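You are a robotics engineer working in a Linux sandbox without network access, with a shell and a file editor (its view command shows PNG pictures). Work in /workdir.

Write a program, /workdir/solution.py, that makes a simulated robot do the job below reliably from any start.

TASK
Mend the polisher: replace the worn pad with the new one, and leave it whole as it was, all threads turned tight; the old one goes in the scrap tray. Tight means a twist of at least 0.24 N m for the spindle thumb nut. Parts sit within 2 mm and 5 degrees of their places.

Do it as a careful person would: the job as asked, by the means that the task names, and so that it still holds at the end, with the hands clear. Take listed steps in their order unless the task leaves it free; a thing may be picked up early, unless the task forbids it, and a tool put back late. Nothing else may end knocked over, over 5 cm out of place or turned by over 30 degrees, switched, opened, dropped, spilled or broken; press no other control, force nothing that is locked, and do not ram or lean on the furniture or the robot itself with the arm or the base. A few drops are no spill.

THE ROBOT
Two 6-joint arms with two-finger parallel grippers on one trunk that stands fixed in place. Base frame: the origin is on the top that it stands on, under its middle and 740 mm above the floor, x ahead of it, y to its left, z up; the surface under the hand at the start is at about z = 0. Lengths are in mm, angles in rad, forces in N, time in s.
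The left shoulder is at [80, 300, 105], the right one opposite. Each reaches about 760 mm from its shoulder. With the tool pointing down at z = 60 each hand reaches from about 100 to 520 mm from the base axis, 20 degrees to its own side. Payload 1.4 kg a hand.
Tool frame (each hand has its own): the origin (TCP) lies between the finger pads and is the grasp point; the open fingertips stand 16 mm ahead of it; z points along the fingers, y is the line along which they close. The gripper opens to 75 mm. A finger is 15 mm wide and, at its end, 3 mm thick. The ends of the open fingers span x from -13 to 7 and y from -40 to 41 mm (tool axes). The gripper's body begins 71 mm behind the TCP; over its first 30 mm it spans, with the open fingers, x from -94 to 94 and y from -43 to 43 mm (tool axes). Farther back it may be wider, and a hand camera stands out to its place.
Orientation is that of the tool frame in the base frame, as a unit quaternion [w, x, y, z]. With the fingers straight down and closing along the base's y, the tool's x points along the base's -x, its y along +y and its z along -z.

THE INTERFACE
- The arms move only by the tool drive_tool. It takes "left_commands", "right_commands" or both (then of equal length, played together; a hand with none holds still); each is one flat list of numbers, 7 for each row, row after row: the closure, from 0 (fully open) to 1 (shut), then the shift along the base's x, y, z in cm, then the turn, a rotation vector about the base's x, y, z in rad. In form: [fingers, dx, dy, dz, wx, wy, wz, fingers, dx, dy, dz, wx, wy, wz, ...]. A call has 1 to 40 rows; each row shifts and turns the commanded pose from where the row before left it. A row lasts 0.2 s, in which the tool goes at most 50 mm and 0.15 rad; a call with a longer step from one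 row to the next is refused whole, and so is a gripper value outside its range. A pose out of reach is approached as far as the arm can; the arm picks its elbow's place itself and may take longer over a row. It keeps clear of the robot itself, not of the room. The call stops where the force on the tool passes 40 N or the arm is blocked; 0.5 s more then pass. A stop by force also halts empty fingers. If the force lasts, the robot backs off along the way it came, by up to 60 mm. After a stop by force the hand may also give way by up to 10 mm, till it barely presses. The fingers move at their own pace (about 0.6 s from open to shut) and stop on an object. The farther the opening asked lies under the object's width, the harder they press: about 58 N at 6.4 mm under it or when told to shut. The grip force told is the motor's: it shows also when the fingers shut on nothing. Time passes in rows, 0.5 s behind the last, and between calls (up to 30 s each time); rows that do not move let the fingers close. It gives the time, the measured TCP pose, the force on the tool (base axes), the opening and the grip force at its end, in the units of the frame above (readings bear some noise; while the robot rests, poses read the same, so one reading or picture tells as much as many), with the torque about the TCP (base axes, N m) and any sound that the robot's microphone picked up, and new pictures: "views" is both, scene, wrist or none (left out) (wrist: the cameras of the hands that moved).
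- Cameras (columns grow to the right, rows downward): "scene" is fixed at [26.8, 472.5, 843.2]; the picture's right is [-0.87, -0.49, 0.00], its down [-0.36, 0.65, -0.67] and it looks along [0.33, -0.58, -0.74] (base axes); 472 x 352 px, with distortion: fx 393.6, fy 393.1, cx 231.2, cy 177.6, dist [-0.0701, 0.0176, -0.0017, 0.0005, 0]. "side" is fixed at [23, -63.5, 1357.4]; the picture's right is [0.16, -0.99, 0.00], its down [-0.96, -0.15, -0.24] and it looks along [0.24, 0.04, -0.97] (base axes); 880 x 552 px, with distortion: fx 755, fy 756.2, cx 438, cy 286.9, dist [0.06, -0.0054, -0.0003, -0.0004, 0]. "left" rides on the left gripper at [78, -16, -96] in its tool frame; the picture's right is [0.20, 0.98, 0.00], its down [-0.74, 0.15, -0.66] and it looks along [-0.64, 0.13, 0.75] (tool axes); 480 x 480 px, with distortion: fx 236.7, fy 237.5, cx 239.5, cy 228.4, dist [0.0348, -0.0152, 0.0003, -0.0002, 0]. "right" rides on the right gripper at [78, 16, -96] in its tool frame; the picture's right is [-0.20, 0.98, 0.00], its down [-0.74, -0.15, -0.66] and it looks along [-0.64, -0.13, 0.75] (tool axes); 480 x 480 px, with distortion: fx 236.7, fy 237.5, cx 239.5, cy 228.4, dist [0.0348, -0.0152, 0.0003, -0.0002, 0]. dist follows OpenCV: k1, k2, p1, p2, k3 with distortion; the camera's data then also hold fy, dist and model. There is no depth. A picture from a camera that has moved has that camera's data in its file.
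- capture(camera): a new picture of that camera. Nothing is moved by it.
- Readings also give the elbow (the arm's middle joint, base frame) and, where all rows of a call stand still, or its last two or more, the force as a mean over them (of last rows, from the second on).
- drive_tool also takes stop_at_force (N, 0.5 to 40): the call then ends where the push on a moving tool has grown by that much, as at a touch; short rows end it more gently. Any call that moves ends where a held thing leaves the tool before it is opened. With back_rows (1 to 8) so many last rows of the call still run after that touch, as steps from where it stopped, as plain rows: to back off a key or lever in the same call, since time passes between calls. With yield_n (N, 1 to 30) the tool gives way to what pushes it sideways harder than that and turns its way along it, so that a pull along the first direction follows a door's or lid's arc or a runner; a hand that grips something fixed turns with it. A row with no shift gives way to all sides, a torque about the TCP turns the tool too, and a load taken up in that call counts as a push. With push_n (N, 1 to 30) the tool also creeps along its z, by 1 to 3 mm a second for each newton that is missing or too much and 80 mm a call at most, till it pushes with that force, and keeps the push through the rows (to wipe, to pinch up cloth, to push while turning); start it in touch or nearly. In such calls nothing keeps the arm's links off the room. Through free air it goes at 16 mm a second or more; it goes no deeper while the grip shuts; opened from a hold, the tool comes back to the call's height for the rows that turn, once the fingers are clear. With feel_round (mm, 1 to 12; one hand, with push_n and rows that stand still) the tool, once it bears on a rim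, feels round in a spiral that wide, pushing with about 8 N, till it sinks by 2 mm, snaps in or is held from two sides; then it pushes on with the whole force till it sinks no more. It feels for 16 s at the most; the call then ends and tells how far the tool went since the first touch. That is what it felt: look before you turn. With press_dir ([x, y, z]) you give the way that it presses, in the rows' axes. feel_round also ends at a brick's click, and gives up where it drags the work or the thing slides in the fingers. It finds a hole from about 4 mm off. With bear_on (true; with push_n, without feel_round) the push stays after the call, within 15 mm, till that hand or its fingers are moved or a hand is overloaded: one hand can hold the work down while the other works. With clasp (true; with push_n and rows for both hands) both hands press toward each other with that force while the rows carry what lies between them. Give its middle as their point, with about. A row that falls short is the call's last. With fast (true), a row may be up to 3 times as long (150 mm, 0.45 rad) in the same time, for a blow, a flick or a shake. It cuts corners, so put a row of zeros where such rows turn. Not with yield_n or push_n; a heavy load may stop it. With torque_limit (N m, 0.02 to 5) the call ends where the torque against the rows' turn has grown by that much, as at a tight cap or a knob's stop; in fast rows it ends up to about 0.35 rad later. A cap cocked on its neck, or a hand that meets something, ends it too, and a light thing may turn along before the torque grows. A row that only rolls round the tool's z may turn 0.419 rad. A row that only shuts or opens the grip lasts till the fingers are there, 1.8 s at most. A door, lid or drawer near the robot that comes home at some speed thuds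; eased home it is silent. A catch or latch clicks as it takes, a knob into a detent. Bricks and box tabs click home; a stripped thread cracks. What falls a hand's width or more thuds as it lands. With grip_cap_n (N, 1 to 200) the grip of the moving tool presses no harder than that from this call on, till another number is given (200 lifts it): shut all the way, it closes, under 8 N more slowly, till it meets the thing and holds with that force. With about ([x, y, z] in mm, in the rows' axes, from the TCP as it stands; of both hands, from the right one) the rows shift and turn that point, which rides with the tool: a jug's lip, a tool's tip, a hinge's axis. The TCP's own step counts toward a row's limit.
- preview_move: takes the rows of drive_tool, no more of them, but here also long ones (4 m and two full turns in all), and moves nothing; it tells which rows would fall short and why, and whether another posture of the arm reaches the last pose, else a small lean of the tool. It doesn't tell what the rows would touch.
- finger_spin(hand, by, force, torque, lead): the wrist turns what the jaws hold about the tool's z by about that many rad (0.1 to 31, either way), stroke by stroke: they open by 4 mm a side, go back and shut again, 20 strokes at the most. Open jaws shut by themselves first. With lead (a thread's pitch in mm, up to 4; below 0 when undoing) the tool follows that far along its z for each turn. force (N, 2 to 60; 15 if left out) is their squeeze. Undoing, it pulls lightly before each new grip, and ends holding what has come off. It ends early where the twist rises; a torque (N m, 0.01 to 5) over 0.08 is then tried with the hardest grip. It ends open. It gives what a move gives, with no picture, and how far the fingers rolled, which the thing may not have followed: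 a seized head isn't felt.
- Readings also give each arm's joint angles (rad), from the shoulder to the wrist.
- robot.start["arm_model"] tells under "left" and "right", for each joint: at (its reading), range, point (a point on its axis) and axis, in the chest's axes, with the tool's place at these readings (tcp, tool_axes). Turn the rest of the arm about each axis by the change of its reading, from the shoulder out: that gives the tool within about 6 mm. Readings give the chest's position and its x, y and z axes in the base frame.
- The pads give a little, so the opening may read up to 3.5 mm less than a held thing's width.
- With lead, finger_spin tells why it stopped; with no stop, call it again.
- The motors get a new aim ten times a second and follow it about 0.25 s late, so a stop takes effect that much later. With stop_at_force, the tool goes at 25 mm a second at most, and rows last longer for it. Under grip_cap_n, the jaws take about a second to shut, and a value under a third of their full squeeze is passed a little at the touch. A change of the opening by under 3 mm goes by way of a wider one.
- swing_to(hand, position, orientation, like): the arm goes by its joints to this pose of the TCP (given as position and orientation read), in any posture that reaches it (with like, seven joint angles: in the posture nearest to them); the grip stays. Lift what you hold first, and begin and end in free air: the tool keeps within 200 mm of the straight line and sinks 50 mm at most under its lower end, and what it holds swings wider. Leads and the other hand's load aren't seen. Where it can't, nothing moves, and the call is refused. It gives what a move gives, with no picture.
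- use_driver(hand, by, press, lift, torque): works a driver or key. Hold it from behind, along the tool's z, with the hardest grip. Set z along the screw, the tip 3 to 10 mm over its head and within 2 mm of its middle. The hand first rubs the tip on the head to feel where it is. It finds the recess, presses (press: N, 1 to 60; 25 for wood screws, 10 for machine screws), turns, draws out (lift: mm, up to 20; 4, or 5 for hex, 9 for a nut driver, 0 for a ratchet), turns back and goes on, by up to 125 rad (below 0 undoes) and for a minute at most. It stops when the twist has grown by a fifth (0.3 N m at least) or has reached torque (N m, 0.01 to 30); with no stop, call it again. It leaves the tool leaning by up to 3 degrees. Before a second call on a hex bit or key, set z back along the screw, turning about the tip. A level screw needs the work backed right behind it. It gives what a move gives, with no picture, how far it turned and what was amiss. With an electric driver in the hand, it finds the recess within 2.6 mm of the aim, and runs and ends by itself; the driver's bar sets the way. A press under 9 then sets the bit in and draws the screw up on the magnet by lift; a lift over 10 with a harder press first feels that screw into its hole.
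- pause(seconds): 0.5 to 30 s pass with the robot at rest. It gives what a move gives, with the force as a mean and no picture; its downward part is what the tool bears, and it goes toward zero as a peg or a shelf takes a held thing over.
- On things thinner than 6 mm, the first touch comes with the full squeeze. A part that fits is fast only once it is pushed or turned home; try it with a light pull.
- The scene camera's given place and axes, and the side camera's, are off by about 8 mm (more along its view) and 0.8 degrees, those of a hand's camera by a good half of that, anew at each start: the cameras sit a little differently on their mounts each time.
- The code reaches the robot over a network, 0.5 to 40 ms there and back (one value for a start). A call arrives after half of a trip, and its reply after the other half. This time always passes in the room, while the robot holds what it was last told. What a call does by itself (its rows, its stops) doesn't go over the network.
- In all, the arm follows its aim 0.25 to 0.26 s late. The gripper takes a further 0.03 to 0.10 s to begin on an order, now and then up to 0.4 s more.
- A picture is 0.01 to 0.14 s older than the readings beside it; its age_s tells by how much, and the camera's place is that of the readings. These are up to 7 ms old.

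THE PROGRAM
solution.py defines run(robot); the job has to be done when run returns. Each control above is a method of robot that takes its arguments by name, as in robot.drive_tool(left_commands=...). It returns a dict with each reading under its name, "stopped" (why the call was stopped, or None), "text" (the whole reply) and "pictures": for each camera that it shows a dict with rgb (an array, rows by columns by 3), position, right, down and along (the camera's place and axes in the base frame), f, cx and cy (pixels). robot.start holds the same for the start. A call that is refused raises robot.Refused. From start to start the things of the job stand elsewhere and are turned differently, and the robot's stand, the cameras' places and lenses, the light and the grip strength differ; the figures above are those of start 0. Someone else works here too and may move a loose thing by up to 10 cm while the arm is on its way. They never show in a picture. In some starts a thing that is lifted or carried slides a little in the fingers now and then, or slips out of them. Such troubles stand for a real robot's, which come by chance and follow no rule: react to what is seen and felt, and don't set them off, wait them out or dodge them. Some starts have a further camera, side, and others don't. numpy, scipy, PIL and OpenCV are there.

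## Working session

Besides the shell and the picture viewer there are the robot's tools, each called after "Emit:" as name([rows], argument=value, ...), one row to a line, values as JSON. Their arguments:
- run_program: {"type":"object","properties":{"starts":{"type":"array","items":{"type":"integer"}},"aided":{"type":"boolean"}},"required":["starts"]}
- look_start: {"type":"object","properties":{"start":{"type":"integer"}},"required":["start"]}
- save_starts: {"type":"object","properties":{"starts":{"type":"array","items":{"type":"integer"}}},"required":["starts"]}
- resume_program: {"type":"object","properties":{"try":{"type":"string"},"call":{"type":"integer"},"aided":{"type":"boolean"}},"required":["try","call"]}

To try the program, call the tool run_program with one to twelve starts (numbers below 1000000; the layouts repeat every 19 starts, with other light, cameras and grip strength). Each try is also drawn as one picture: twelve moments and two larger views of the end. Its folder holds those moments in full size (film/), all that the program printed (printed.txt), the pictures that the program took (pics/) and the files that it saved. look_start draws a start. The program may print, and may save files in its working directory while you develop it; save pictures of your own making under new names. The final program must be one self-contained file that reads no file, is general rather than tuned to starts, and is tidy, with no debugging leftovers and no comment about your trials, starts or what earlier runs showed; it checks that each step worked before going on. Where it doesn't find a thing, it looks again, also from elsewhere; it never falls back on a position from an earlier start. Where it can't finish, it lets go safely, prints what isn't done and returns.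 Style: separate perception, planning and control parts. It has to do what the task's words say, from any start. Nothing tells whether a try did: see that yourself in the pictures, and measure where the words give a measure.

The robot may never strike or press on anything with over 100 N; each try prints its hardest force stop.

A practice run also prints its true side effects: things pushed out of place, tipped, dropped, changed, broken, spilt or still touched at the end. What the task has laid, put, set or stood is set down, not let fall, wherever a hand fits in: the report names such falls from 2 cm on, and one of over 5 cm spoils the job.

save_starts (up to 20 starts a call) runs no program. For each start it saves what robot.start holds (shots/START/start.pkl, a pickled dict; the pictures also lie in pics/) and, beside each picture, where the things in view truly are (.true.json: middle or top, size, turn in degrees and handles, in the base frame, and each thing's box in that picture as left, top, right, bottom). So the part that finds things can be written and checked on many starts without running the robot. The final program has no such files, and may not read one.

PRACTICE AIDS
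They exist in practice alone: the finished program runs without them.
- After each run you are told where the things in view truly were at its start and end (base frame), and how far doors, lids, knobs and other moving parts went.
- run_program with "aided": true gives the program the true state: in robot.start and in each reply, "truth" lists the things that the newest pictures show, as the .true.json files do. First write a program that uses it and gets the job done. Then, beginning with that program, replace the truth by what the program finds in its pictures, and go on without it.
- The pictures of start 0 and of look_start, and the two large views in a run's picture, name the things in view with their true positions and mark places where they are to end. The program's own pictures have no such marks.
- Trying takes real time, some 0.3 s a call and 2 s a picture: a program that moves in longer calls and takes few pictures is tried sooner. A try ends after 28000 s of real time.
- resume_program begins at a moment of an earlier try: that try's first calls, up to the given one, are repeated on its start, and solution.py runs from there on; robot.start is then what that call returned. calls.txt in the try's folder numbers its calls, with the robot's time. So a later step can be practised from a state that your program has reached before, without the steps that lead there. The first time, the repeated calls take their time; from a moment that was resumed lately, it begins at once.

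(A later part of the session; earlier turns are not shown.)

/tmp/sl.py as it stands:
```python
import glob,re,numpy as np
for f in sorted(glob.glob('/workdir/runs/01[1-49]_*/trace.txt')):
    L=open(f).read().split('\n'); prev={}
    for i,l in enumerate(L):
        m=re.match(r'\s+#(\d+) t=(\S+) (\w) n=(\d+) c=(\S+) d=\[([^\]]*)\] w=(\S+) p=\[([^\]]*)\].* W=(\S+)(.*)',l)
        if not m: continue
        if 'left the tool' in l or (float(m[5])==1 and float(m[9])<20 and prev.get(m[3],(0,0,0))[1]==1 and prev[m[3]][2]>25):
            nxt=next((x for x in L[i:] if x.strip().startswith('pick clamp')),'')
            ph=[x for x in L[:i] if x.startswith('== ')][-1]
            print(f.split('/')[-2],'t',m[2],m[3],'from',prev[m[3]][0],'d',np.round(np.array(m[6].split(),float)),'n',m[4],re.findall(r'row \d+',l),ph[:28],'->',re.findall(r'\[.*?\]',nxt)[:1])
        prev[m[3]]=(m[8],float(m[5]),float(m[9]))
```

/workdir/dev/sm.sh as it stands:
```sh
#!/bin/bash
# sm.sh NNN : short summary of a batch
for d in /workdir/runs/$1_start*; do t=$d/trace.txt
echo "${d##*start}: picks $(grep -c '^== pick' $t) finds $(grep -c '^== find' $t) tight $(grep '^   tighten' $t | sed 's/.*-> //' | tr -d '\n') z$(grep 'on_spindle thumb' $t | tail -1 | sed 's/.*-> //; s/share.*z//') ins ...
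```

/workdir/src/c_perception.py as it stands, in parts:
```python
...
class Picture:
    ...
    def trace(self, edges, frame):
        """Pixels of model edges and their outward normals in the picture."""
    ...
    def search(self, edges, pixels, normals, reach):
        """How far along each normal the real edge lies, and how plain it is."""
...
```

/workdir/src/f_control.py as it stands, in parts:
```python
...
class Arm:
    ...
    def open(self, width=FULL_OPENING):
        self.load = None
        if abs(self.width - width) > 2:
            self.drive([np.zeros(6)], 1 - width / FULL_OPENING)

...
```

Emit:
run_program(starts=[223,224,225,226,227,228,229,230,231,236,239,240])

```text
start 223: the program ran to its end; ended at 479 s after 273 calls; force stops 0; side effects: none; picture: runs/021_start223/film.png
truly, at the start (base frame, mm): spindle polisher middle [177.0, -16.0, 58.0], turned -116.0 degrees; new pad middle [216.0, -189.0, 21.0], turned -98.0 degrees; clamp flange middle [177.0, -16.0, 97.0], turned -116.0 degrees; spindle thumb nut middle [177.0, -16.0, 109.0], turned -116.0 degrees; worn pad middle [177.0, -16.0, 81.0], turned -116.0 degrees; scrap top [315.0, 160.0, 4.0], turned -90.0 degrees; red plug middle [230.0, -290.0, 7.0], turned 90.0 degrees; pad board middle [216.0, -189.0, 4.0], turned -98.0 degrees; yellow plug middle [230.0, -355.0, 7.0], turned 90.0 degrees; scrap tray middle [315.0, 160.0, 15.0], turned -90.0 degrees; blue plug middle [230.0, -420.0, 7.0], turned 90.0 degrees; polisher leaflet middle [502.0, -43.0, 303.0], turned -90.0 degrees; wiring chart middle [491.0, -520.0, 303.0], turned -90.0 degrees
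truly, at the end (base frame, mm): spindle polisher middle [177.0, -16.0, 58.0], turned -116.0 degrees; new pad middle [178.0, -17.0, 80.0], turned -135.0 degrees; clamp flange middle [178.0, -16.0, 97.0], turned -106.0 degrees; spindle thumb nut middle [177.0, -16.0, 109.0], turned -122.0 degrees; worn pad middle [298.0, 164.0, 17.0], turned -54.0 degrees; scrap top [315.0, 160.0, 4.0], turned -90.0 degrees; red plug middle [230.0, -290.0, 7.0], turned 90.0 degrees; yellow plug middle [230.0, -355.0, 7.0], turned 90.0 degrees; blue plug middle [230.0, -420.0, 7.0], turned 90.0 degrees; pad board middle [216.0, -189.0, 4.0], turned -98.0 degrees; scrap tray middle [315.0, 160.0, 15.0], turned -90.0 degrees; wiring chart middle [491.0, -520.0, 303.0], turned -90.0 degrees; polisher leaflet middle [502.0, -43.0, 303.0], turned -90.0 degrees
The polisher is mended.
cpu 34

start 224: the program ran to its end; ended at 513 s after 308 calls; force stops 0; side effects: none; picture: runs/021_start224/film.png
truly, at the start (base frame, mm): spindle polisher middle [239.0, -37.0, 58.0], turned -88.0 degrees; new pad middle [219.0, -186.0, 21.0], turned -88.0 degrees; clamp flange middle [239.0, -37.0, 97.0], turned -88.0 degrees; spindle thumb nut middle [239.0, -37.0, 109.0], turned -88.0 degrees; worn pad middle [239.0, -37.0, 81.0], turned -88.0 degrees; scrap top [315.0, 110.0, 4.0], turned -90.0 degrees; pad board middle [219.0, -186.0, 4.0], turned -88.0 degrees; red plug middle [230.0, -340.0, 7.0], turned 90.0 degrees; yellow plug middle [230.0, -405.0, 7.0], turned 90.0 degrees; scrap tray middle [315.0, 110.0, 15.0], turned -90.0 degrees; blue plug middle [230.0, -470.0, 7.0], turned 90.0 degrees; polisher leaflet middle [495.0, -94.0, 303.0], turned -88.0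 degrees; wiring chart middle [491.0, -570.0, 303.0], turned -90.0 degrees
truly, at the end (base frame, mm): spindle polisher middle [239.0, -37.0, 58.0], turned -88.0 degrees; new pad middle [239.0, -37.0, 80.0], turned -56.0 degrees; clamp flange middle [238.0, -37.0, 97.0], turned -88.0 degrees; spindle thumb nut middle [239.0, -37.0, 109.0], turned -174.0 degrees; worn pad middle [303.0, 114.0, 17.0], turned -29.0 degrees; scrap top [315.0, 110.0, 4.0], turned -90.0 degrees; red plug middle [230.0, -340.0, 7.0], turned 90.0 degrees; yellow plug middle [230.0, -405.0, 7.0], turned 90.0 degrees; pad board middle [219.0, -186.0, 4.0], turned -88.0 degrees; blue plug middle [230.0, -470.0, 7.0], turned 90.0 degrees; scrap tray middle [315.0, 110.0, 15.0], turned -90.0 degrees; polisher leaflet middle [495.0, -94.0, 303.0], turned -88.0 degrees; wiring chart middle [491.0, -570.0, 303.0], turned -90.0 degrees
The polisher is mended.
cpu 29

start 225: the program ran to its end; ended at 634 s after 395 calls; force stops 0; side effects: none; picture: runs/021_start225/film.png
truly, at the start (base frame, mm): spindle polisher middle [399.0, -16.0, 58.0], turned -115.0 degrees; new pad middle [314.0, -140.0, 21.0], turned -115.0 degrees; clamp flange middle [399.0, -16.0, 97.0], turned -115.0 degrees; spindle thumb nut middle [399.0, -16.0, 109.0], turned -115.0 degrees; worn pad middle [399.0, -16.0, 81.0], turned -115.0 degrees; scrap top [415.0, 160.0, 4.0], turned -90.0 degrees; red plug middle [330.0, -290.0, 7.0], turned 90.0 degrees; yellow plug middle [330.0, -355.0, 7.0], turned 90.0 degrees; scrap tray middle [415.0, 160.0, 15.0], turned -90.0 degrees; blue plug middle [330.0, -420.0, 7.0], turned 90.0 degrees; pad board middle [314.0, -140.0, 4.0], turned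 -115.0 degrees; wiring chart middle [594.0, -522.0, 303.0], turned -91.0 degrees; polisher leaflet middle [598.0, -63.0, 303.0], turned -90.0 degrees
truly, at the end (base frame, mm): spindle polisher middle [399.0, -16.0, 58.0], turned -115.0 degrees; new pad middle [399.0, -16.0, 80.0], turned -142.0 degrees; clamp flange middle [399.0, -16.0, 97.0], turned -110.0 degrees; spindle thumb nut middle [399.0, -16.0, 109.0], turned 142.0 degrees; worn pad middle [406.0, 160.0, 17.0], turned -105.0 degrees; scrap top [415.0, 160.0, 4.0], turned -90.0 degrees; red plug middle [330.0, -290.0, 7.0], turned 90.0 degrees; yellow plug middle [330.0, -355.0, 7.0], turned 90.0 degrees; blue plug middle [330.0, -420.0, 7.0], turned 90.0 degrees; pad board middle [314.0, -140.0, 4.0], turned -115.0 degrees; scrap tray middle [415.0, 160.0, 15.0], turned -90.0 degrees; wiring chart middle [594.0, -522.0, 303.0], turned -91.0 degrees; polisher leaflet middle [598.0, -63.0, 303.0], turned -90.0 degrees
The polisher is mended.
cpu 36

start 226: the program ran to its end; ended at 503 s after 288 calls; force stops 0; side effects: none; picture: runs/021_start226/film.png
truly, at the start (base frame, mm): spindle polisher middle [254.0, 3.0, 58.0], turned -113.0 degrees; new pad middle [245.0, -184.0, 21.0], turned -111.0 degrees; clamp flange middle [254.0, 3.0, 97.0], turned -113.0 degrees; spindle thumb nut middle [254.0, 3.0, 109.0], turned -113.0 degrees; worn pad middle [254.0, 3.0, 81.0], turned -113.0 degrees; scrap top [415.0, 160.0, 4.0], turned -90.0 degrees; red plug middle [330.0, -290.0, 7.0], turned 90.0 degrees; yellow plug middle [330.0, -355.0, 7.0], turned 90.0 degrees; scrap tray middle [415.0, 160.0, 15.0], turned -90.0 degrees; blue plug middle [330.0, -420.0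, 7.0], turned 90.0 degrees; pad board middle [245.0, -184.0, 4.0], turned -111.0 degrees; wiring chart middle [591.0, -520.0, 303.0], turned -90.0 degrees; polisher leaflet middle [598.0, -59.0, 303.0], turned -91.0 degrees
truly, at the end (base frame, mm): spindle polisher middle [254.0, 3.0, 58.0], turned -113.0 degrees; new pad middle [254.0, 4.0, 80.0], turned -86.0 degrees; clamp flange middle [254.0, 4.0, 97.0], turned -50.0 degrees; spindle thumb nut middle [254.0, 3.0, 109.0], turned -158.0 degrees; worn pad middle [405.0, 162.0, 17.0], turned -55.0 degrees; scrap top [416.0, 160.0, 4.0], turned -90.0 degrees; yellow plug middle [330.0, -355.0, 7.0], turned 90.0 degrees; red plug middle [330.0, -290.0, 7.0], turned 90.0 degrees; blue plug middle [330.0, -420.0, 7.0], turned 90.0 degrees; pad board middle [245.0, -184.0, 4.0], turned -111.0 degrees; scrap tray middle [416.0, 160.0, 15.0], turned -90.0 degrees; wiring chart middle [591.0, -520.0, 303.0], turned -90.0 degrees
The polisher is mended.
cpu 35

start 227: the program ran to its end; ended at 528 s after 317 calls; force stops 0; side effects: none; picture: runs/021_start227/film.png
truly, at the start (base frame, mm): spindle polisher middle [150.0, 2.0, 58.0], turned -92.0 degrees; new pad middle [236.0, -170.0, 21.0], turned -81.0 degrees; clamp flange middle [150.0, 2.0, 97.0], turned -92.0 degrees; spindle thumb nut middle [150.0, 2.0, 109.0], turned -92.0 degrees; worn pad middle [150.0, 2.0, 81.0], turned -92.0 degrees; scrap top [328.0, 14.0, 4.0], turned -165.0 degrees; red plug middle [230.0, -290.0, 7.0], turned 90.0 degrees; pad board middle [236.0, -170.0, 4.0], turned -81.0 degrees; yellow plug middle [230.0, -355.0, 7.0], turned 90.0 degrees; blue plug middle [230.0, -420.0, 7.0], turned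 90.0 degrees; polisher leaflet middle [492.0, -72.0, 303.0], turned -91.0 degrees; scrap tray middle [328.0, 14.0, 15.0], turned -165.0 degrees; wiring chart middle [491.0, -520.0, 303.0], turned -90.0 degrees
truly, at the end (base frame, mm): spindle polisher middle [150.0, 2.0, 58.0], turned -92.0 degrees; new pad middle [151.0, 2.0, 80.0], turned -88.0 degrees; clamp flange middle [151.0, 2.0, 97.0], turned -119.0 degrees; spindle thumb nut middle [150.0, 2.0, 109.0], turned -85.0 degrees; worn pad middle [322.0, 11.0, 17.0], turned -113.0 degrees; scrap top [328.0, 14.0, 4.0], turned -165.0 degrees; red plug middle [230.0, -290.0, 7.0], turned 90.0 degrees; yellow plug middle [230.0, -355.0, 7.0], turned 90.0 degrees; blue plug middle [230.0, -420.0, 7.0], turned 90.0 degrees; pad board middle [236.0, -170.0, 4.0], turned -81.0 degrees; wiring chart middle [491.0, -520.0, 303.0], turned -90.0 degrees; scrap tray middle [328.0, 14.0, 15.0], turned -165.0 degrees; polisher leaflet middle [492.0, -72.0, 303.0], turned -91.0 degrees
Trying again: the clamp flange slipped out of the fingers.
Trying again: the clamp flange slipped out of the fingers.
The polisher is mended.
cpu 37

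start 228: the program ran to its end; ended at 467 s after 272 calls; force stops 0; side effects: none; picture: runs/021_start228/film.png
truly, at the start (base frame, mm): spindle polisher middle [217.0, 41.0, 58.0], turned -70.0 degrees; new pad middle [335.0, -90.0, 21.0], turned -70.0 degrees; clamp flange middle [217.0, 41.0, 97.0], turned -70.0 degrees; spindle thumb nut middle [217.0, 41.0, 109.0], turned -70.0 degrees; worn pad middle [217.0, 41.0, 81.0], turned -70.0 degrees; scrap top [475.0, 79.0, 4.0], turned 65.0 degrees; yellow plug middle [380.0, -305.0, 7.0], turned 90.0 degrees; red plug middle [380.0, -240.0, 7.0], turned 90.0 degrees; blue plug middle [380.0, -370.0, 7.0], turned 90.0 degrees; pad board middle [335.0, -90.0, 4.0], turned -70.0 degrees; scrap tray middle [475.0, 79.0, 15.0], turned 65.0 degrees; wiring chart middle [641.0, -470.0, 303.0], turned -90.0 degrees; polisher leaflet middle [641.0, 33.0, 303.0], turned -90.0 degrees
truly, at the end (base frame, mm): spindle polisher middle [217.0, 41.0, 58.0], turned -70.0 degrees; new pad middle [217.0, 41.0, 80.0], turned -42.0 degrees; clamp flange middle [217.0, 41.0, 97.0], turned -71.0 degrees; spindle thumb nut middle [217.0, 41.0, 109.0], turned -48.0 degrees; worn pad middle [464.0, 87.0, 17.0], turned -7.0 degrees; scrap top [475.0, 79.0, 4.0], turned 65.0 degrees; yellow plug middle [380.0, -305.0, 7.0], turned 90.0 degrees; blue plug middle [380.0, -370.0, 7.0], turned 90.0 degrees; red plug middle [380.0, -240.0, 7.0], turned 90.0 degrees; pad board middle [335.0, -90.0, 4.0], turned -70.0 degrees; scrap tray middle [475.0, 79.0, 15.0], turned 65.0 degrees; wiring chart middle [641.0, -470.0, 303.0], turned -90.0 degrees
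The polisher is mended.
cpu 30

start 229: the program ran to its end; ended at 464 s after 267 calls; force stops 0; side effects: none; picture: runs/021_start229/film.png
truly, at the start (base frame, mm): spindle polisher middle [171.0, 17.0, 58.0], turned -91.0 degrees; new pad middle [143.0, -131.0, 21.0], turned -91.0 degrees; clamp flange middle [171.0, 17.0, 97.0], turned -91.0 degrees; spindle thumb nut middle [171.0, 17.0, 109.0], turned -91.0 degrees; worn pad middle [171.0, 17.0, 81.0], turned -91.0 degrees; scrap top [315.0, 160.0, 4.0], turned -90.0 degrees; red plug middle [230.0, -290.0, 7.0], turned 90.0 degrees; yellow plug middle [230.0, -355.0, 7.0], turned 90.0 degrees; scrap tray middle [315.0, 160.0, 15.0], turned -90.0 degrees; blue plug middle [230.0, -420.0, 7.0], turned 90.0 degrees; pad board middle [143.0, -131.0, 4.0], turned -91.0 degrees; polisher leaflet middle [497.0, -72.0, 303.0], turned -90.0 degrees; wiring chart middle [491.0, -520.0, 303.0], turned -90.0 degrees
truly, at the end (base frame, mm): spindle polisher middle [171.0, 17.0, 58.0], turned -91.0 degrees; new pad middle [171.0, 16.0, 80.0], turned -119.0 degrees; clamp flange middle [171.0, 16.0, 97.0], turned -91.0 degrees; spindle thumb nut middle [171.0, 17.0, 109.0], turned -110.0 degrees; worn pad middle [295.0, 162.0, 17.0], turned -17.0 degrees; scrap top [315.0, 160.0, 4.0], turned -90.0 degrees; yellow plug middle [230.0, -355.0, 7.0], turned 90.0 degrees; red plug middle [230.0, -290.0, 7.0], turned 90.0 degrees; blue plug middle [230.0, -420.0, 7.0], turned 90.0 degrees; scrap tray middle [315.0, 160.0, 15.0], turned -90.0 degrees; pad board middle [143.0, -131.0, 4.0], turned -91.0 degrees; wiring chart middle [491.0, -520.0, 303.0], turned -90.0 degrees; polisher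 leaflet middle [497.0, -72.0, 303.0], turned -90.0 degrees
The polisher is mended.
cpu 34

start 230: the program ran to its end; ended at 660 s after 412 calls; force stops 0; side effects: none; picture: runs/021_start230/film.png
truly, at the start (base frame, mm): spindle polisher middle [310.0, -19.0, 58.0], turned -114.0 degrees; new pad middle [227.0, -144.0, 21.0], turned -114.0 degrees; clamp flange middle [310.0, -19.0, 97.0], turned -114.0 degrees; spindle thumb nut middle [310.0, -19.0, 109.0], turned -114.0 degrees; worn pad middle [310.0, -19.0, 81.0], turned -114.0 degrees; scrap top [315.0, 160.0, 4.0], turned -90.0 degrees; red plug middle [230.0, -290.0, 7.0], turned 90.0 degrees; scrap tray middle [315.0, 160.0, 15.0], turned -90.0 degrees; pad board middle [227.0, -144.0, 4.0], turned -114.0 degrees; yellow plug middle [230.0, -355.0, 7.0], turned 90.0 degrees; blue plug middle [230.0, -420.0, 7.0], turned 90.0 degrees; polisher leaflet middle [491.0, 31.0, 303.0], turned -90.0 degrees; wiring chart middle [491.0, -520.0, 303.0], turned -90.0 degrees
truly, at the end (base frame, mm): spindle polisher middle [310.0, -19.0, 58.0], turned -114.0 degrees; new pad middle [311.0, -19.0, 80.0], turned -61.0 degrees; clamp flange middle [310.0, -19.0, 97.0], turned -68.0 degrees; spindle thumb nut middle [310.0, -19.0, 109.0], turned -135.0 degrees; worn pad middle [296.0, 166.0, 17.0], turned -103.0 degrees; scrap top [316.0, 160.0, 4.0], turned -90.0 degrees; yellow plug middle [230.0, -355.0, 7.0], turned 90.0 degrees; red plug middle [230.0, -290.0, 7.0], turned 90.0 degrees; blue plug middle [230.0, -420.0, 7.0], turned 90.0 degrees; pad board middle [227.0, -144.0, 4.0], turned -114.0 degrees; scrap tray middle [316.0, 160.0, 15.0], turned -90.0 degrees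; wiring chart middle [491.0, -520.0, 303.0], turned -90.0 degrees; polisher leaflet middle [494.0, 33.0, 303.0], turned -90.0 degrees
The polisher is mended.
cpu 33

start 231: the program ran to its end; ended at 497 s after 281 calls; force stops 0; side effects: none; picture: runs/021_start231/film.png
truly, at the start (base frame, mm): spindle polisher middle [168.0, 0.0, 58.0], turned -98.0 degrees; new pad middle [238.0, -146.0, 21.0], turned -87.0 degrees; clamp flange middle [168.0, 0.0, 97.0], turned -98.0 degrees; spindle thumb nut middle [168.0, 0.0, 109.0], turned -98.0 degrees; worn pad middle [168.0, 0.0, 81.0], turned -98.0 degrees; scrap top [315.0, 160.0, 4.0], turned -90.0 degrees; red plug middle [230.0, -290.0, 7.0], turned 90.0 degrees; pad board middle [238.0, -146.0, 4.0], turned -87.0 degrees; yellow plug middle [230.0, -355.0, 7.0], turned 90.0 degrees; scrap tray middle [315.0, 160.0, 15.0], turned -90.0 degrees; blue plug middle [230.0, -420.0, 7.0], turned 90.0 degrees; polisher leaflet middle [493.0, -40.0, 303.0], turned -89.0 degrees; wiring chart middle [491.0, -520.0, 303.0], turned -90.0 degrees
truly, at the end (base frame, mm): spindle polisher middle [168.0, 0.0, 58.0], turned -98.0 degrees; new pad middle [168.0, 0.0, 80.0], turned -91.0 degrees; clamp flange middle [168.0, 0.0, 97.0], turned -95.0 degrees; spindle thumb nut middle [168.0, 0.0, 109.0], turned -107.0 degrees; worn pad middle [301.0, 164.0, 17.0], turned -21.0 degrees; scrap top [315.0, 160.0, 4.0], turned -90.0 degrees; yellow plug middle [230.0, -355.0, 7.0], turned 90.0 degrees; red plug middle [230.0, -290.0, 7.0], turned 90.0 degrees; blue plug middle [230.0, -420.0, 7.0], turned 90.0 degrees; scrap tray middle [315.0, 160.0, 15.0], turned -90.0 degrees; pad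 board middle [238.0, -146.0, 4.0], turned -87.0 degrees; wiring chart middle [491.0, -520.0, 303.0], turned -90.0 degrees; polisher leaflet middle [493.0, -40.0, 303.0], turned -89.0 degrees
The polisher is mended.
cpu 36

start 236: the program ran to its end; ended at 496 s after 285 calls; force stops 0; side effects: none; picture: runs/021_start236/film.png
truly, at the start (base frame, mm): spindle polisher middle [175.0, -99.0, 58.0], turned -84.0 degrees; new pad middle [255.0, -223.0, 21.0], turned -73.0 degrees; clamp flange middle [175.0, -99.0, 97.0], turned -84.0 degrees; spindle thumb nut middle [175.0, -99.0, 109.0], turned -84.0 degrees; worn pad middle [175.0, -99.0, 81.0], turned -84.0 degrees; scrap top [315.0, 60.0, 4.0], turned -90.0 degrees; pad board middle [255.0, -223.0, 4.0], turned -73.0 degrees; red plug middle [230.0, -390.0, 7.0], turned 90.0 degrees; yellow plug middle [230.0, -455.0, 7.0], turned 90.0 degrees; polisher leaflet middle [501.0, -159.0, 303.0], turned -89.0 degrees; blue plug middle [230.0, -520.0, 7.0], turned 90.0 degrees; scrap tray middle [315.0, 60.0, 15.0], turned -90.0 degrees; wiring chart middle [491.0, -620.0, 303.0], turned -90.0 degrees
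truly, at the end (base frame, mm): spindle polisher middle [175.0, -99.0, 58.0], turned -84.0 degrees; new pad middle [175.0, -99.0, 80.0], turned -125.0 degrees; clamp flange middle [175.0, -99.0, 97.0], turned -84.0 degrees; spindle thumb nut middle [175.0, -99.0, 109.0], turned -106.0 degrees; worn pad middle [307.0, 61.0, 17.0], turned -8.0 degrees; scrap top [315.0, 60.0, 4.0], turned -90.0 degrees; red plug middle [230.0, -390.0, 7.0], turned 90.0 degrees; pad board middle [255.0, -223.0, 4.0], turned -73.0 degrees; yellow plug middle [230.0, -455.0, 7.0], turned 90.0 degrees; blue plug middle [230.0, -520.0, 7.0], turned 90.0 degrees; polisher leaflet middle [501.0, -159.0, 303.0], turned -89.0 degrees; scrap tray middle [315.0, 60.0, 15.0], turned -90.0 degrees; wiring chart middle [491.0, -620.0, 303.0], turned -90.0 degrees
The polisher is mended.
cpu 33

start 239: the program ran to its end; ended at 540 s after 322 calls; force stops 0; side effects: none; picture: runs/021_start239/film.png
truly, at the start (base frame, mm): spindle polisher middle [182.0, 105.0, 58.0], turned -79.0 degrees; new pad middle [185.0, -45.0, 21.0], turned -79.0 degrees; clamp flange middle [182.0, 105.0, 97.0], turned -79.0 degrees; spindle thumb nut middle [182.0, 105.0, 109.0], turned -79.0 degrees; worn pad middle [182.0, 105.0, 81.0], turned -79.0 degrees; scrap top [265.0, 260.0, 4.0], turned -90.0 degrees; scrap tray middle [265.0, 260.0, 15.0], turned -90.0 degrees; wiring chart middle [441.0, -420.0, 303.0], turned -90.0 degrees; blue plug middle [180.0, -320.0, 7.0], turned 90.0 degrees; yellow plug middle [180.0, -255.0, 7.0], turned 90.0 degrees; red plug middle [180.0, -190.0, 7.0], turned 90.0 degrees; polisher leaflet middle [447.0, 59.0, 303.0], turned -90.0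 degrees
truly, at the end (base frame, mm): spindle polisher middle [182.0, 105.0, 58.0], turned -79.0 degrees; new pad middle [182.0, 105.0, 80.0], turned -91.0 degrees; clamp flange middle [182.0, 105.0, 97.0], turned -76.0 degrees; spindle thumb nut middle [182.0, 105.0, 109.0], turned -129.0 degrees; worn pad middle [244.0, 262.0, 17.0], turned -29.0 degrees; scrap top [265.0, 260.0, 4.0], turned -90.0 degrees; blue plug middle [180.0, -320.0, 7.0], turned 90.0 degrees; yellow plug middle [180.0, -255.0, 7.0], turned 90.0 degrees; scrap tray middle [265.0, 260.0, 15.0], turned -90.0 degrees; red plug middle [180.0, -190.0, 7.0], turned 90.0 degrees; wiring chart middle [441.0, -420.0, 303.0], turned -90.0 degrees; pad board middle [185.0, -45.0, 4.0], turned -79.0 degrees; polisher leaflet middle [447.0, 59.0, 303.0], turned -90.0 degrees
The polisher is mended.
cpu 33

start 240: the program ran to its end; ended at 488 s after 281 calls; force stops 0; side effects: none; picture: runs/021_start240/film.png
truly, at the start (base frame, mm): spindle polisher middle [195.0, -29.0, 58.0], turned -72.0 degrees; new pad middle [321.0, -137.0, 21.0], turned -72.0 degrees; clamp flange middle [195.0, -29.0, 97.0], turned -72.0 degrees; spindle thumb nut middle [195.0, -29.0, 109.0], turned -72.0 degrees; worn pad middle [195.0, -29.0, 81.0], turned -72.0 degrees; scrap top [471.0, -35.0, 4.0], turned -8.0 degrees; red plug middle [380.0, -340.0, 7.0], turned 90.0 degrees; yellow plug middle [380.0, -405.0, 7.0], turned 90.0 degrees; blue plug middle [380.0, -470.0, 7.0], turned 90.0 degrees; pad board middle [321.0, -137.0, 4.0], turned -72.0 degrees; scrap tray middle [471.0, -35.0, 15.0], turned -8.0 degrees; polisher leaflet middle [644.0, -81.0, 303.0], turned -91.0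 degrees; wiring chart middle [641.0, -570.0, 303.0], turned -90.0 degrees
truly, at the end (base frame, mm): spindle polisher middle [195.0, -29.0, 58.0], turned -72.0 degrees; new pad middle [195.0, -29.0, 80.0], turned -38.0 degrees; clamp flange middle [195.0, -29.0, 97.0], turned -72.0 degrees; spindle thumb nut middle [195.0, -29.0, 109.0], turned 163.0 degrees; worn pad middle [460.0, -37.0, 17.0], turned -149.0 degrees; scrap top [471.0, -35.0, 4.0], turned -7.0 degrees; red plug middle [380.0, -340.0, 7.0], turned 90.0 degrees; yellow plug middle [380.0, -405.0, 7.0], turned 90.0 degrees; pad board middle [321.0, -137.0, 4.0], turned -72.0 degrees; blue plug middle [380.0, -470.0, 7.0], turned 90.0 degrees; scrap tray middle [471.0, -35.0, 15.0], turned -7.0 degrees
The polisher is mended.
cpu 36
```

```bash
cd /workdir; cp -r src /tmp/src_021; bash dev/sm.sh 019; bash dev/sm.sh 021; python /tmp/sl.py | tail -2; sed -i 's/01\[1-49\]/0[12][1-49]/' /tmp/sl.py; python /tmp/sl.py | tail -3; python - <<'E'
import glob,re,numpy as np
for f in sorted(glob.glob('/workdir/runs/019_*/trace.txt')+glob.glob('/workdir/runs/021_*/trace.txt')):
    ph='';best=[]
    for l in open(f):
        if l.startswith('== '): ph=l[3:32].strip()
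        m=re.search(r'#(\d+) t=.* F=\[([^\]]*)\]',l)
        if m: best.append((round(float(np.linalg.norm(np.array(m[2].split(','),float)))),m[1],ph))
    print(f[14:26],sorted(best)[-2:])
E
```

```text
201: picks 5 finds 1 tight 0.62  zTrue  101.9 ins | 104 90 76 70 | 105 96 | 110 strokes 32 <left tilt0.10 -2.3..0.3> 
209: picks 14 finds 3 tight  z ins | 106 92 78 70 strokes 10 <right tilt0.10 -0.8..3.0> 
213: picks 5 finds 2 tight 0.62  zTrue  102.9 ins | 108 94 81 69 | 109 94 | 109 strokes 38 <right tilt0.45 -0.9..1.3> 
214: picks 6 finds 1 tight 0.59  zTrue  102.6 ins | 108 94 81 68 | 106 95 | 109 strokes 25 <right tilt0.10 -0.9..2.7> 
215: picks 5 finds 1 tight 0.85  zTrue  101.8 ins | 107 92 79 69 | 108 94 | 110 strokes 22 <right tilt0.00 -1.1..2.9> 
216: picks 5 finds 1 tight 0.59  zTrue  101.9 ins | 108 94 80 69 | 108 94 | 109 strokes 22 <right tilt0.00 -1.4..2.6> 
217: picks 6 finds 1 tight 0.63  zTrue  102.0 ins | 108 94 80 69 | 108 93 | 109 strokes 22 <right tilt0.00 -0.9..3.1> 
218: picks 5 finds 1 tight 0.69  zTrue  102.1 ins | 107 92 79 69 | 107 94 | 109 strokes 25 <left tilt0.10 -2.8..0.8> 
219: picks 5 finds 1 tight 0.59  zTrue  101.9 ins | 105 90 77 69 | 107 94 | 109 strokes 22 <left tilt0.00 -2.6..1.4> 
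220: picks 5 finds 1 tight 0.71  zTrue  101.6 ins | 106 92 80 69 | 104 95 | 109 strokes 34 <left tilt0.10 -2.2..0.2> 
221: picks 5 finds 1 tight 0.77  zTrue  101.7 ins | 108 94 80 69 | 106 94 | 109 strokes 22 <right tilt0.00 -0.9..3.1> 
222: picks 6 finds 2 tight 0.61  zTrue  102.1 ins | 105 91 78 69 | 107 94 | 109 strokes 32 <left tilt0.20 -2.1..0.5> 
223: picks 5 finds 1 tight 0.63  zTrue  101.9 ins | 106 92 79 69 | 107 94 | 110 strokes 22 <right tilt0.00 -0.8..3.2> 
224: picks 5 finds 1 tight 0.67  zTrue  102.2 ins | 106 92 79 69 | 107 95 | 109 strokes 26 <right tilt0.10 -0.7..2.5> 
225: picks 6 finds 1 tight 0.64  zTrue  101.8 ins | 107 92 78 70 | 105 94 | 115 109 strokes 38 <right tilt0.45 -0.5..1.8> 
226: picks 6 finds 1 tight 0.61  zTrue  101.6 ins | 106 91 79 69 | 108 94 | 109 strokes 22 <left tilt0.10 -3.0..1.0> 
227: picks 6 finds 3 tight 0.64  zTrue  102.1 ins | 107 93 78 69 | 108 94 | 110 strokes 28 <left tilt0.00 -2.3..0.7> 
228: picks 5 finds 1 tight 0.69  zTrue  102.7 ins | 105 92 76 69 | 108 94 | 109 strokes 22 <right tilt0.10 -0.9..3.1> 
229: picks 5 finds 1 tight 0.65  zTrue  101.6 ins | 107 91 78 69 | 108 94 | 110 strokes 22 <left tilt0.00 -3.2..0.8> 
230: picks 5 finds 1 tight 0.73  zTrue  102.7 ins | 115 115 109 93 81 69 | 109 94 | 115 109 strokes 36 <right tilt0.20 -0.5..2.1> 
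231: picks 5 finds 1 tight 0.63  zTrue  102.0 ins | 106 93 79 70 | 107 94 | 110 strokes 22 <left tilt0.00 -3.2..0.8> 
236: picks 5 finds 1 tight 0.68  zTrue  102.2 ins | 108 95 82 69 | 103 94 | 109 strokes 22 <right tilt0.00 -0.9..3.1> 
239: picks 5 finds 1 tight 0.67  zTrue  102.1 ins | 106 92 78 69 | 108 95 | 109 strokes 32 <left tilt0.10 -2.3..0.3> 
240: picks 5 finds 1 tight 0.59  zTrue  101.9 ins | 107 92 79 69 | 107 94 | 109 strokes 22 <right tilt0.00 -0.9..3.1> 
019_start209 t 274.3 l from 195.7, 192.4, 17.8 d [  1.  -1. 129.] n 5 ['row 5'] == withdraw -> ['[185.2 252.   -2. ]']
019_start222 t 309.0 l from 160.4, 52.1, 18.9 d [  0.  -0. 129.] n 5 ['row 5'] == withdraw -> ['[206.8  61.1  -1.2]']
019_start222 t 309.0 l from 160.4, 52.1, 18.9 d [  0.  -0. 129.] n 5 ['row 5'] == withdraw -> ['[206.8  61.1  -1.2]']
021_start227 t 212.7 l from 138.9, -6.2, 147.4 d [142. 202.  -2.] n 8 ['row 8'] == pick clamp flange -> ['[271.2 118.8  -1.1]']
021_start227 t 288.8 l from 260.5, 99.1, 18.3 d [  0.  -0. 129.] n 5 ['row 5'] == withdraw -> ['[266.  114.   -0.9]']
019_start201 [(12, '99', 'withdraw'), (15, '91', 'withdraw')]
019_start209 [(10, '198', 'withdraw'), (10, '71', 'unscrew')]
019_start213 [(9, '123', 'unscrew'), (13, '115', 'unscrew')]
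019_start214 [(11, '78', 'unscrew'), (11, '85', 'unscrew')]
019_start215 [(8, '86', 'withdraw'), (9, '142', 'put_on_spindle right new pad')]
019_start216 [(11, '107', 'withdraw'), (11, '112', 'withdraw')]
019_start217 [(10, '67', 'unscrew'), (10, '94', 'pick clamp flange')]
019_start218 [(11, '83', 'unscrew'), (13, '75', 'unscrew')]
019_start219 [(11, '71', 'withdraw'), (12, '17', 'withdraw')]
019_start220 [(12, '216', 'put_on_spindle right clamp fl'), (14, '96', 'withdraw')]
019_start221 [(8, '98', 'withdraw'), (11, '122', 'set_down right worn pad [476.')]
019_start222 [(11, '97', 'withdraw'), (12, '90', 'withdraw')]
021_start223 [(9, '266', 'screw_on'), (16, '71', 'unscrew')]
021_start224 [(8, '29', 'unscrew'), (12, '79', 'unscrew')]
021_start225 [(12, '91', 'unscrew'), (16, '122', 'unscrew')]
021_start226 [(9, '136', 'withdraw'), (9, '92', 'withdraw')]
021_start227 [(9, '84', 'withdraw'), (9, '92', 'withdraw')]
021_start228 [(10, '137', 'put_on_spindle right new pad'), (13, '71', 'unscrew')]
021_start229 [(9, '147', 'put_on_spindle right new pad'), (9, '70', 'withdraw')]
021_start230 [(9, '75', 'unscrew'), (12, '187', 'pick new pad')]
021_start231 [(8, '26', 'withdraw'), (9, '277', 'screw_on')]
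021_start236 [(9, '91', 'withdraw'), (12, '71', 'unscrew')]
021_start239 [(12, '162', 'withdraw'), (13, '92', 'withdraw')]
021_start240 [(9, '70', 'unscrew'), (10, '188', 'withdraw')]
```

```bash
cd /workdir && ls && cat dev/build.py && diff -r src /tmp/src_021 && echo same && wc -l src/*.py && awk 'length>120{print FILENAME":"FNR": "length}' src/*.py
```

```text
data
dev
pics
runs
shots
solution.py
src
start0
"""usage: build.py [dev-file ...]  -> solution.py = src/*.py (+ dev files appended)"""
import glob,sys
def source(): return ''.join(open(f).read() for f in sorted(glob.glob('/workdir/src/*.py')))
if __name__=='__main__':
    open('/workdir/solution.py','w').write(source()+''.join('\n\n'+open(f'/workdir/dev/{f}.py').read() for f in sys.argv[1:]))
same
  142 src/a_geometry.py
   48 src/b_models.py
  400 src/c_perception.py
   86 src/d_tracker.py
  289 src/e_planning.py
  242 src/f_control.py
  603 src/g_job.py
 1810 total
src/c_perception.py:97: 121
src/c_perception.py:142: 121
src/c_perception.py:361: 121
src/e_planning.py:247: 121
```

```bash
cd /workdir && cat src/a_geometry.py src/b_models.py src/d_tracker.py
```

```text
"""Replace the worn pad of a spindle polisher.

Perception fits outline models to the pictures, planning picks hands and hand
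postures, control moves the arms, and the job strings the checked steps together.
Lengths are in mm, angles in rad; a pose is a 4 x 4 matrix.
"""
import itertools
from collections import Counter, namedtuple
from contextlib import suppress
from functools import cached_property, partial
from operator import itemgetter

import cv2
import numpy as np
from scipy.ndimage import gaussian_filter1d
from scipy.spatial.transform import Rotation

# =============================================================================
# Geometry
# =============================================================================

UP = np.array([0.0, 0.0, 1.0])
FLAT = np.array([1.0, 1.0, 0.0])


def rotation(vector):
    return cv2.Rodrigues(np.array(vector, float))[0]


def rotation_vector(matrix):
    return Rotation.from_matrix(matrix).as_rotvec()


def pose(position=(0, 0, 0), axes=np.eye(3)):
    result = np.eye(4)
    result[:3, :3], result[:3, 3] = axes, position
    return result


def upright(position, yaw=0.0):
    return pose(position, rotation(UP * yaw))


def inverse(frame):
    return pose(-frame[:3, 3] @ frame[:3, :3], frame[:3, :3].T)


def raised(frame, height):
    return pose(frame[:3, 3] + UP * height, frame[:3, :3])


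def carry(frame, points):
    return np.asarray(points, float) @ frame[:3, :3].T + frame[:3, 3]


def nudge(frame, step):
    """Shift a pose by step[:3] and turn it about its own origin by step[3:]."""
    return pose(frame[:3, 3] + step[:3], rotation(step[3:]) @ frame[:3, :3])


def step_between(first, second):
    return np.r_[second[:3, 3] - first[:3, 3], rotation_vector(second[:3, :3] @ first[:3, :3].T)]


def length(vectors):
    return np.linalg.norm(vectors, axis=-1)


def unit(vectors):
    return vectors / np.maximum(length(vectors), 1e-9)[..., None]


def bearing(vector):
    return np.arctan2(vector[1], vector[0])


def spread(*sigmas):
    return np.diag(np.square(np.array(sigmas, float)))


def circle(count):
    angle = np.arange(count) * 2 * np.pi / count
    return np.c_[np.cos(angle), np.sin(angle), np.zeros(count)]


def grid(*axes):
    return np.stack(np.meshgrid(*axes, indexing="ij"), -1).reshape(-1, len(axes))


def around(reach, pitch):
    """Evenly spaced offsets from -reach to reach, zero among them."""
    return np.arange(-(reach // pitch), reach // pitch + 1) * pitch


class Chain:
    """Kinematics of one arm, for single sets of joint angles or whole batches."""

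    def __init__(self, start, side):
        model = {key: np.array(value, float) for key, value in start["arm_model"][side].items()}
        chest = pose(start["chest position"], np.transpose(start["chest axes"]))
        self.live = length(model["axis"]) > 0.5
        self.home, self.limits = model["at"][self.live], model["range"][self.live]
        self.points = carry(chest, model["point"][self.live])
        self.axes = unit(model["axis"][self.live] @ chest[:3, :3].T)
        self.tool = chest @ pose(model["tcp"], Rotation.from_matrix(model["tool_axes"].T).as_matrix())
        self.base = self.points[0] * FLAT

    def forward(self, angles):
        """The tool's pose and its Jacobian."""
        frame = np.broadcast_to(np.eye(4), angles.shape[:-1] + (4, 4))
        origins, axes = [], []
        for point, axis, angle in zip(self.points, self.axes, np.moveaxis(angles - self.home, -1, 0)):
            origins.append(frame[..., :3, :3] @ point + frame[..., :3, 3])
            axes.append(frame[..., :3, :3] @ axis)
            twist = np.zeros((4, 4))
            twist[:3, :3] = np.cross(np.eye(3), axis)
            twist[:3, 3] = -twist[:3, :3] @ point
            frame = frame @ (np.eye(4) + np.multiply.outer(np.sin(angle), twist)
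                             + np.multiply.outer(1 - np.cos(angle), twist @ twist))
        frame = frame @ self.tool
        origins, axes = np.stack(origins, -2), np.stack(axes, -2)
        return frame, np.concatenate([np.cross(axes, frame[..., None, :3, 3] - origins), axes], -1).swapaxes(-1, -2)

    def backward(self, frames):
        """Joint angles for a batch of poses, whatever the limits; NaN where the arm is too short."""
        angles = np.tile(self.home, (len(frames), 1))
        swivel = bearing((frames[:, :3, 3] - self.base).T) - bearing(self.points[3] - self.base)
        angles[:, 0] += self.axes[0, 2] * swivel
        roll = self.forward(angles)[0][:, :3, :3].swapaxes(1, 2) @ frames[:, :3, :3]
        angles[:, 5] += self.axes[5] @ self.tool[:3, 2] * bearing(roll[:, :2, 0].T)
        weights = np.array([1, 1, 1, 200, 200, 200.0])
        for _ in range(25):
            reached, jacobian = self.forward(angles)
            error = np.c_[frames[:, :3, 3] - reached[:, :3, 3],
                          rotation_vector(frames[:, :3, :3] @ reached[:, :3, :3].swapaxes(1, 2))] * weights
            if length(error).max() < 0.01:
                break
            jacobian = jacobian * weights[:, None]
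            transposed = jacobian.swapaxes(1, 2)
            change = (transposed @ np.linalg.solve(jacobian @ transposed + 25 * np.eye(6), error[..., None]))[..., 0]
            angles = angles + change / np.maximum(1, np.abs(change).max(1, keepdims=True) / 0.4)
        return np.where(length(error)[:, None] < 0.5, angles, np.nan)


# =============================================================================
# Shapes and colours of the things
# =============================================================================

GREEN, WARM, DARK, ANY = range(4)  # what changes across an edge
Paint = namedtuple("Paint", "hue hue_range saturation value")
Block = namedtuple("Block", "name half top paint")


class Part(namedtuple("Part", "name profile seat grip cue paint merit")):
    """A round part: (radius, height) corners from its foot up, the height of its foot on the spindle,
    how far above its foot the fingertips end when they hold it, its looks and the least merit of a sighting."""

    @property
    def radius(self):
        return max(radius for radius, _ in self.profile)

    @property
    def height(self):
        return self.profile[-1][1]

    def middle(self, frame):
        return carry(frame, UP * self.height / 2)


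TABLE_PAINT = Paint(0, 180, (0, 0.22), (55, 400))
HOUSING = Block("polisher", (65, 65), 51.5, Paint(122, 28, (0.2, 1), (25, 400)))
TRAY = Block("scrap tray", (57.5, 57.5), 30, Paint(0, 16, (0.45, 1), (25, 400)))
NEIGHBOUR = Block("neighbouring appliance", (45, 45), 100, Paint(186, 20, (0.35, 1), (20, 400)))

PAD_PROFILE = ((22.7, 0), (26.1, 3.4), (26.1, 22.4), (23.5, 25))
NEW_PAD = Part("new pad", PAD_PROFILE, 68, 7, WARM, Paint(49, 12, (0.62, 1), (90, 400)), 0.35)
WORN_PAD = Part("worn pad", PAD_PROFILE, 68, 7, ANY, Paint(38, 18, (0.28, 0.85), (15, 150)), 0.3)
FLANGE = Part("clamp flange", ((17.9, 0), (17.9, 9)), 93, 1.8, ANY, Paint(0, 180, (0, 0.3), (30, 400)), 0.22)
NUT = Part("thumb nut", ((15.25, 0), (15.25, 14)), 102, 3.5, DARK, Paint(0, 180, (0, 1), (0, 95)), 0.42)
OLD_STACK, NEW_STACK = (WORN_PAD, FLANGE, NUT), (NEW_PAD, FLANGE, NUT)

HOUSING_ROUND, COLLAR_RADIUS, SWITCH_TOP = 8.2, 34.0, 32.0
SPINDLE_TIP, THREAD_TOP, THREAD_PITCH = 116.0, 109.0, 1.25
BORE_RADIUS, BOARD_TOP, TRAY_FLOOR = 5.0, 8.0, 4.0
ON_COLLAR = 54.0  # the foot of a part that lies aslant, with one side on the collar's rim

FULL_OPENING = 75.0
FINGERTIP = np.array([1.0, 0.0, 18.2])
FINGER_END = np.array([(-7.7, 0, 18.2), (5.3, 0, 18.2)])  # they touch a little beyond their outline
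FINGER = np.array([(-41.4, 1.2, -25), (-7.7, 0, 16), (5.3, 0, 16), (5.3, 2.8, 16), (5.5, 7.5, -11), (5.6, 20.3, -42)])


class Tracker:
    """Kalman filter for the polisher's place and for how far the joints truly are from their readings.

    The state holds x, y and yaw of the polisher, then for each arm six lasting and six passing joint offsets.
    """

    LASTING = np.radians([1.2, 1.2, 1.2, 3.0, 3.0, 3.0])
    PASSING = np.radians([0.15, 0.12, 0.12, 0.2, 0.2, 0.2])
    SLOTS = {"left": np.arange(3, 15), "right": np.arange(15, 27)}

    def __init__(self, start):
        self.chains = {side: Chain(start, side) for side in self.SLOTS}
        self.state = np.zeros(27)
        self.covariance = spread(0, 0, 0, *np.tile(np.r_[self.LASTING, self.PASSING], 2))
        self.angles, self.read, self.mounts = {}, {}, {}
        self.note(start)
        for side in self.SLOTS:
            self.mounts[side] = inverse(self.read[side]) @ Picture(start["pictures"][side]).camera

    def note(self, reading):
        """Take in new readings; what was known of the passing offsets fades as an arm moves."""
        for side, slots in self.SLOTS.items():
            angles = np.array(reading[f"{side}_joint angles"])[self.chains[side].live]
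            travel = length(angles - self.angles.get(side, angles))
            kept, fade = np.exp(-travel / 0.4), np.ones(27)
            fade[slots[6:]] = kept
            self.state *= fade
            self.covariance *= np.outer(fade, fade)
            self.covariance[slots, slots] += np.outer([0.3 * travel, 1 - kept ** 2], self.PASSING ** 2).ravel()
            turn = Rotation.from_quat(np.roll(reading[f"{side}_orientation"], -1))
            self.angles[side], self.read[side] = angles, pose(reading[f"{side}_position"], turn.as_matrix())

    def guess_polisher(self, place):
        self.state[:3] = place
        self.covariance[:3], self.covariance[:, :3] = 0, 0
        self.covariance[:3, :3] = spread(40, 40, 0.2)

    def offsets(self, side, change=0):
        """True less read joint angles."""
        return (self.state + change)[self.SLOTS[side]].reshape(2, 6).sum(0)

    def polisher(self, change=0):
        place = (self.state + change)[:3]
        return upright(place * FLAT, place[2])

    def tool(self, side, change=0):
        """The true pose of a tool."""
        angles = self.angles[side]
        read, true = self.chains[side].forward(np.array([angles, angles + self.offsets(side, change)]))[0]
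        return true @ inverse(read) @ self.read[side]

    def observe(self, picture, side, covers):
        """Refine the state by a hand camera's picture of the housing; covers are in the polisher's frame."""
        tool, jacobian = self.chains[side].forward(self.angles[side] + self.offsets(side))
        slope = np.zeros((6, 27))
        slope[:, self.SLOTS[side]] = np.tile(jacobian, 2)
        slope[0, 0] = slope[1, 1] = -1
        slope[:, 2] = -np.r_[np.cross(UP, tool[:3, 3] - self.polisher()[:3, 3]), UP]
        prior = slope @ self.covariance @ slope.T + spread(0.15, 0.15, 0.15, 0.001, 0.001, 0.001)
        gain = self.covariance @ slope.T @ np.linalg.inv(prior)

        def place(step):
            return inverse(self.tool(side, gain @ step) @ self.mounts[side]) @ self.polisher(gain @ step)

        def outline(frame):
            return picture.visible(housing_outline(eye_of(frame)), frame, [carry(frame, cover) for cover in covers])

        def starts():
            if np.trace(prior[:3, :3]) < 10 ** 2:
                yield np.zeros(6), (9, 6, 4, 3, 2, 2)
            gaps = [seen - self.state[:3] for _, seen in find_blocks(picture, HOUSING)]
            for apart in sorted(gaps, key=lambda gap: length(gap[:2])):
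                apart[2] = (apart[2] + np.pi / 4) % (np.pi / 2) - np.pi / 4
                yield slope[:, :3] @ apart, (14, 12, 9, 6, 4, 3, 2, 2)

        for start, reaches in starts():
            fit = fit_outline(picture, outline, place, prior, start, reaches)
            if fit.share > 0.75 and fit.step @ np.linalg.solve(prior, fit.step) < 150:
                posterior = np.linalg.inv(np.linalg.inv(prior) + fit.information / 2)
                self.state = self.state + gain @ fit.step
                self.covariance = self.covariance - gain @ (prior - posterior) @ gain.T
                picture.camera = self.tool(side) @ self.mounts[side]
                return True
        return False
```

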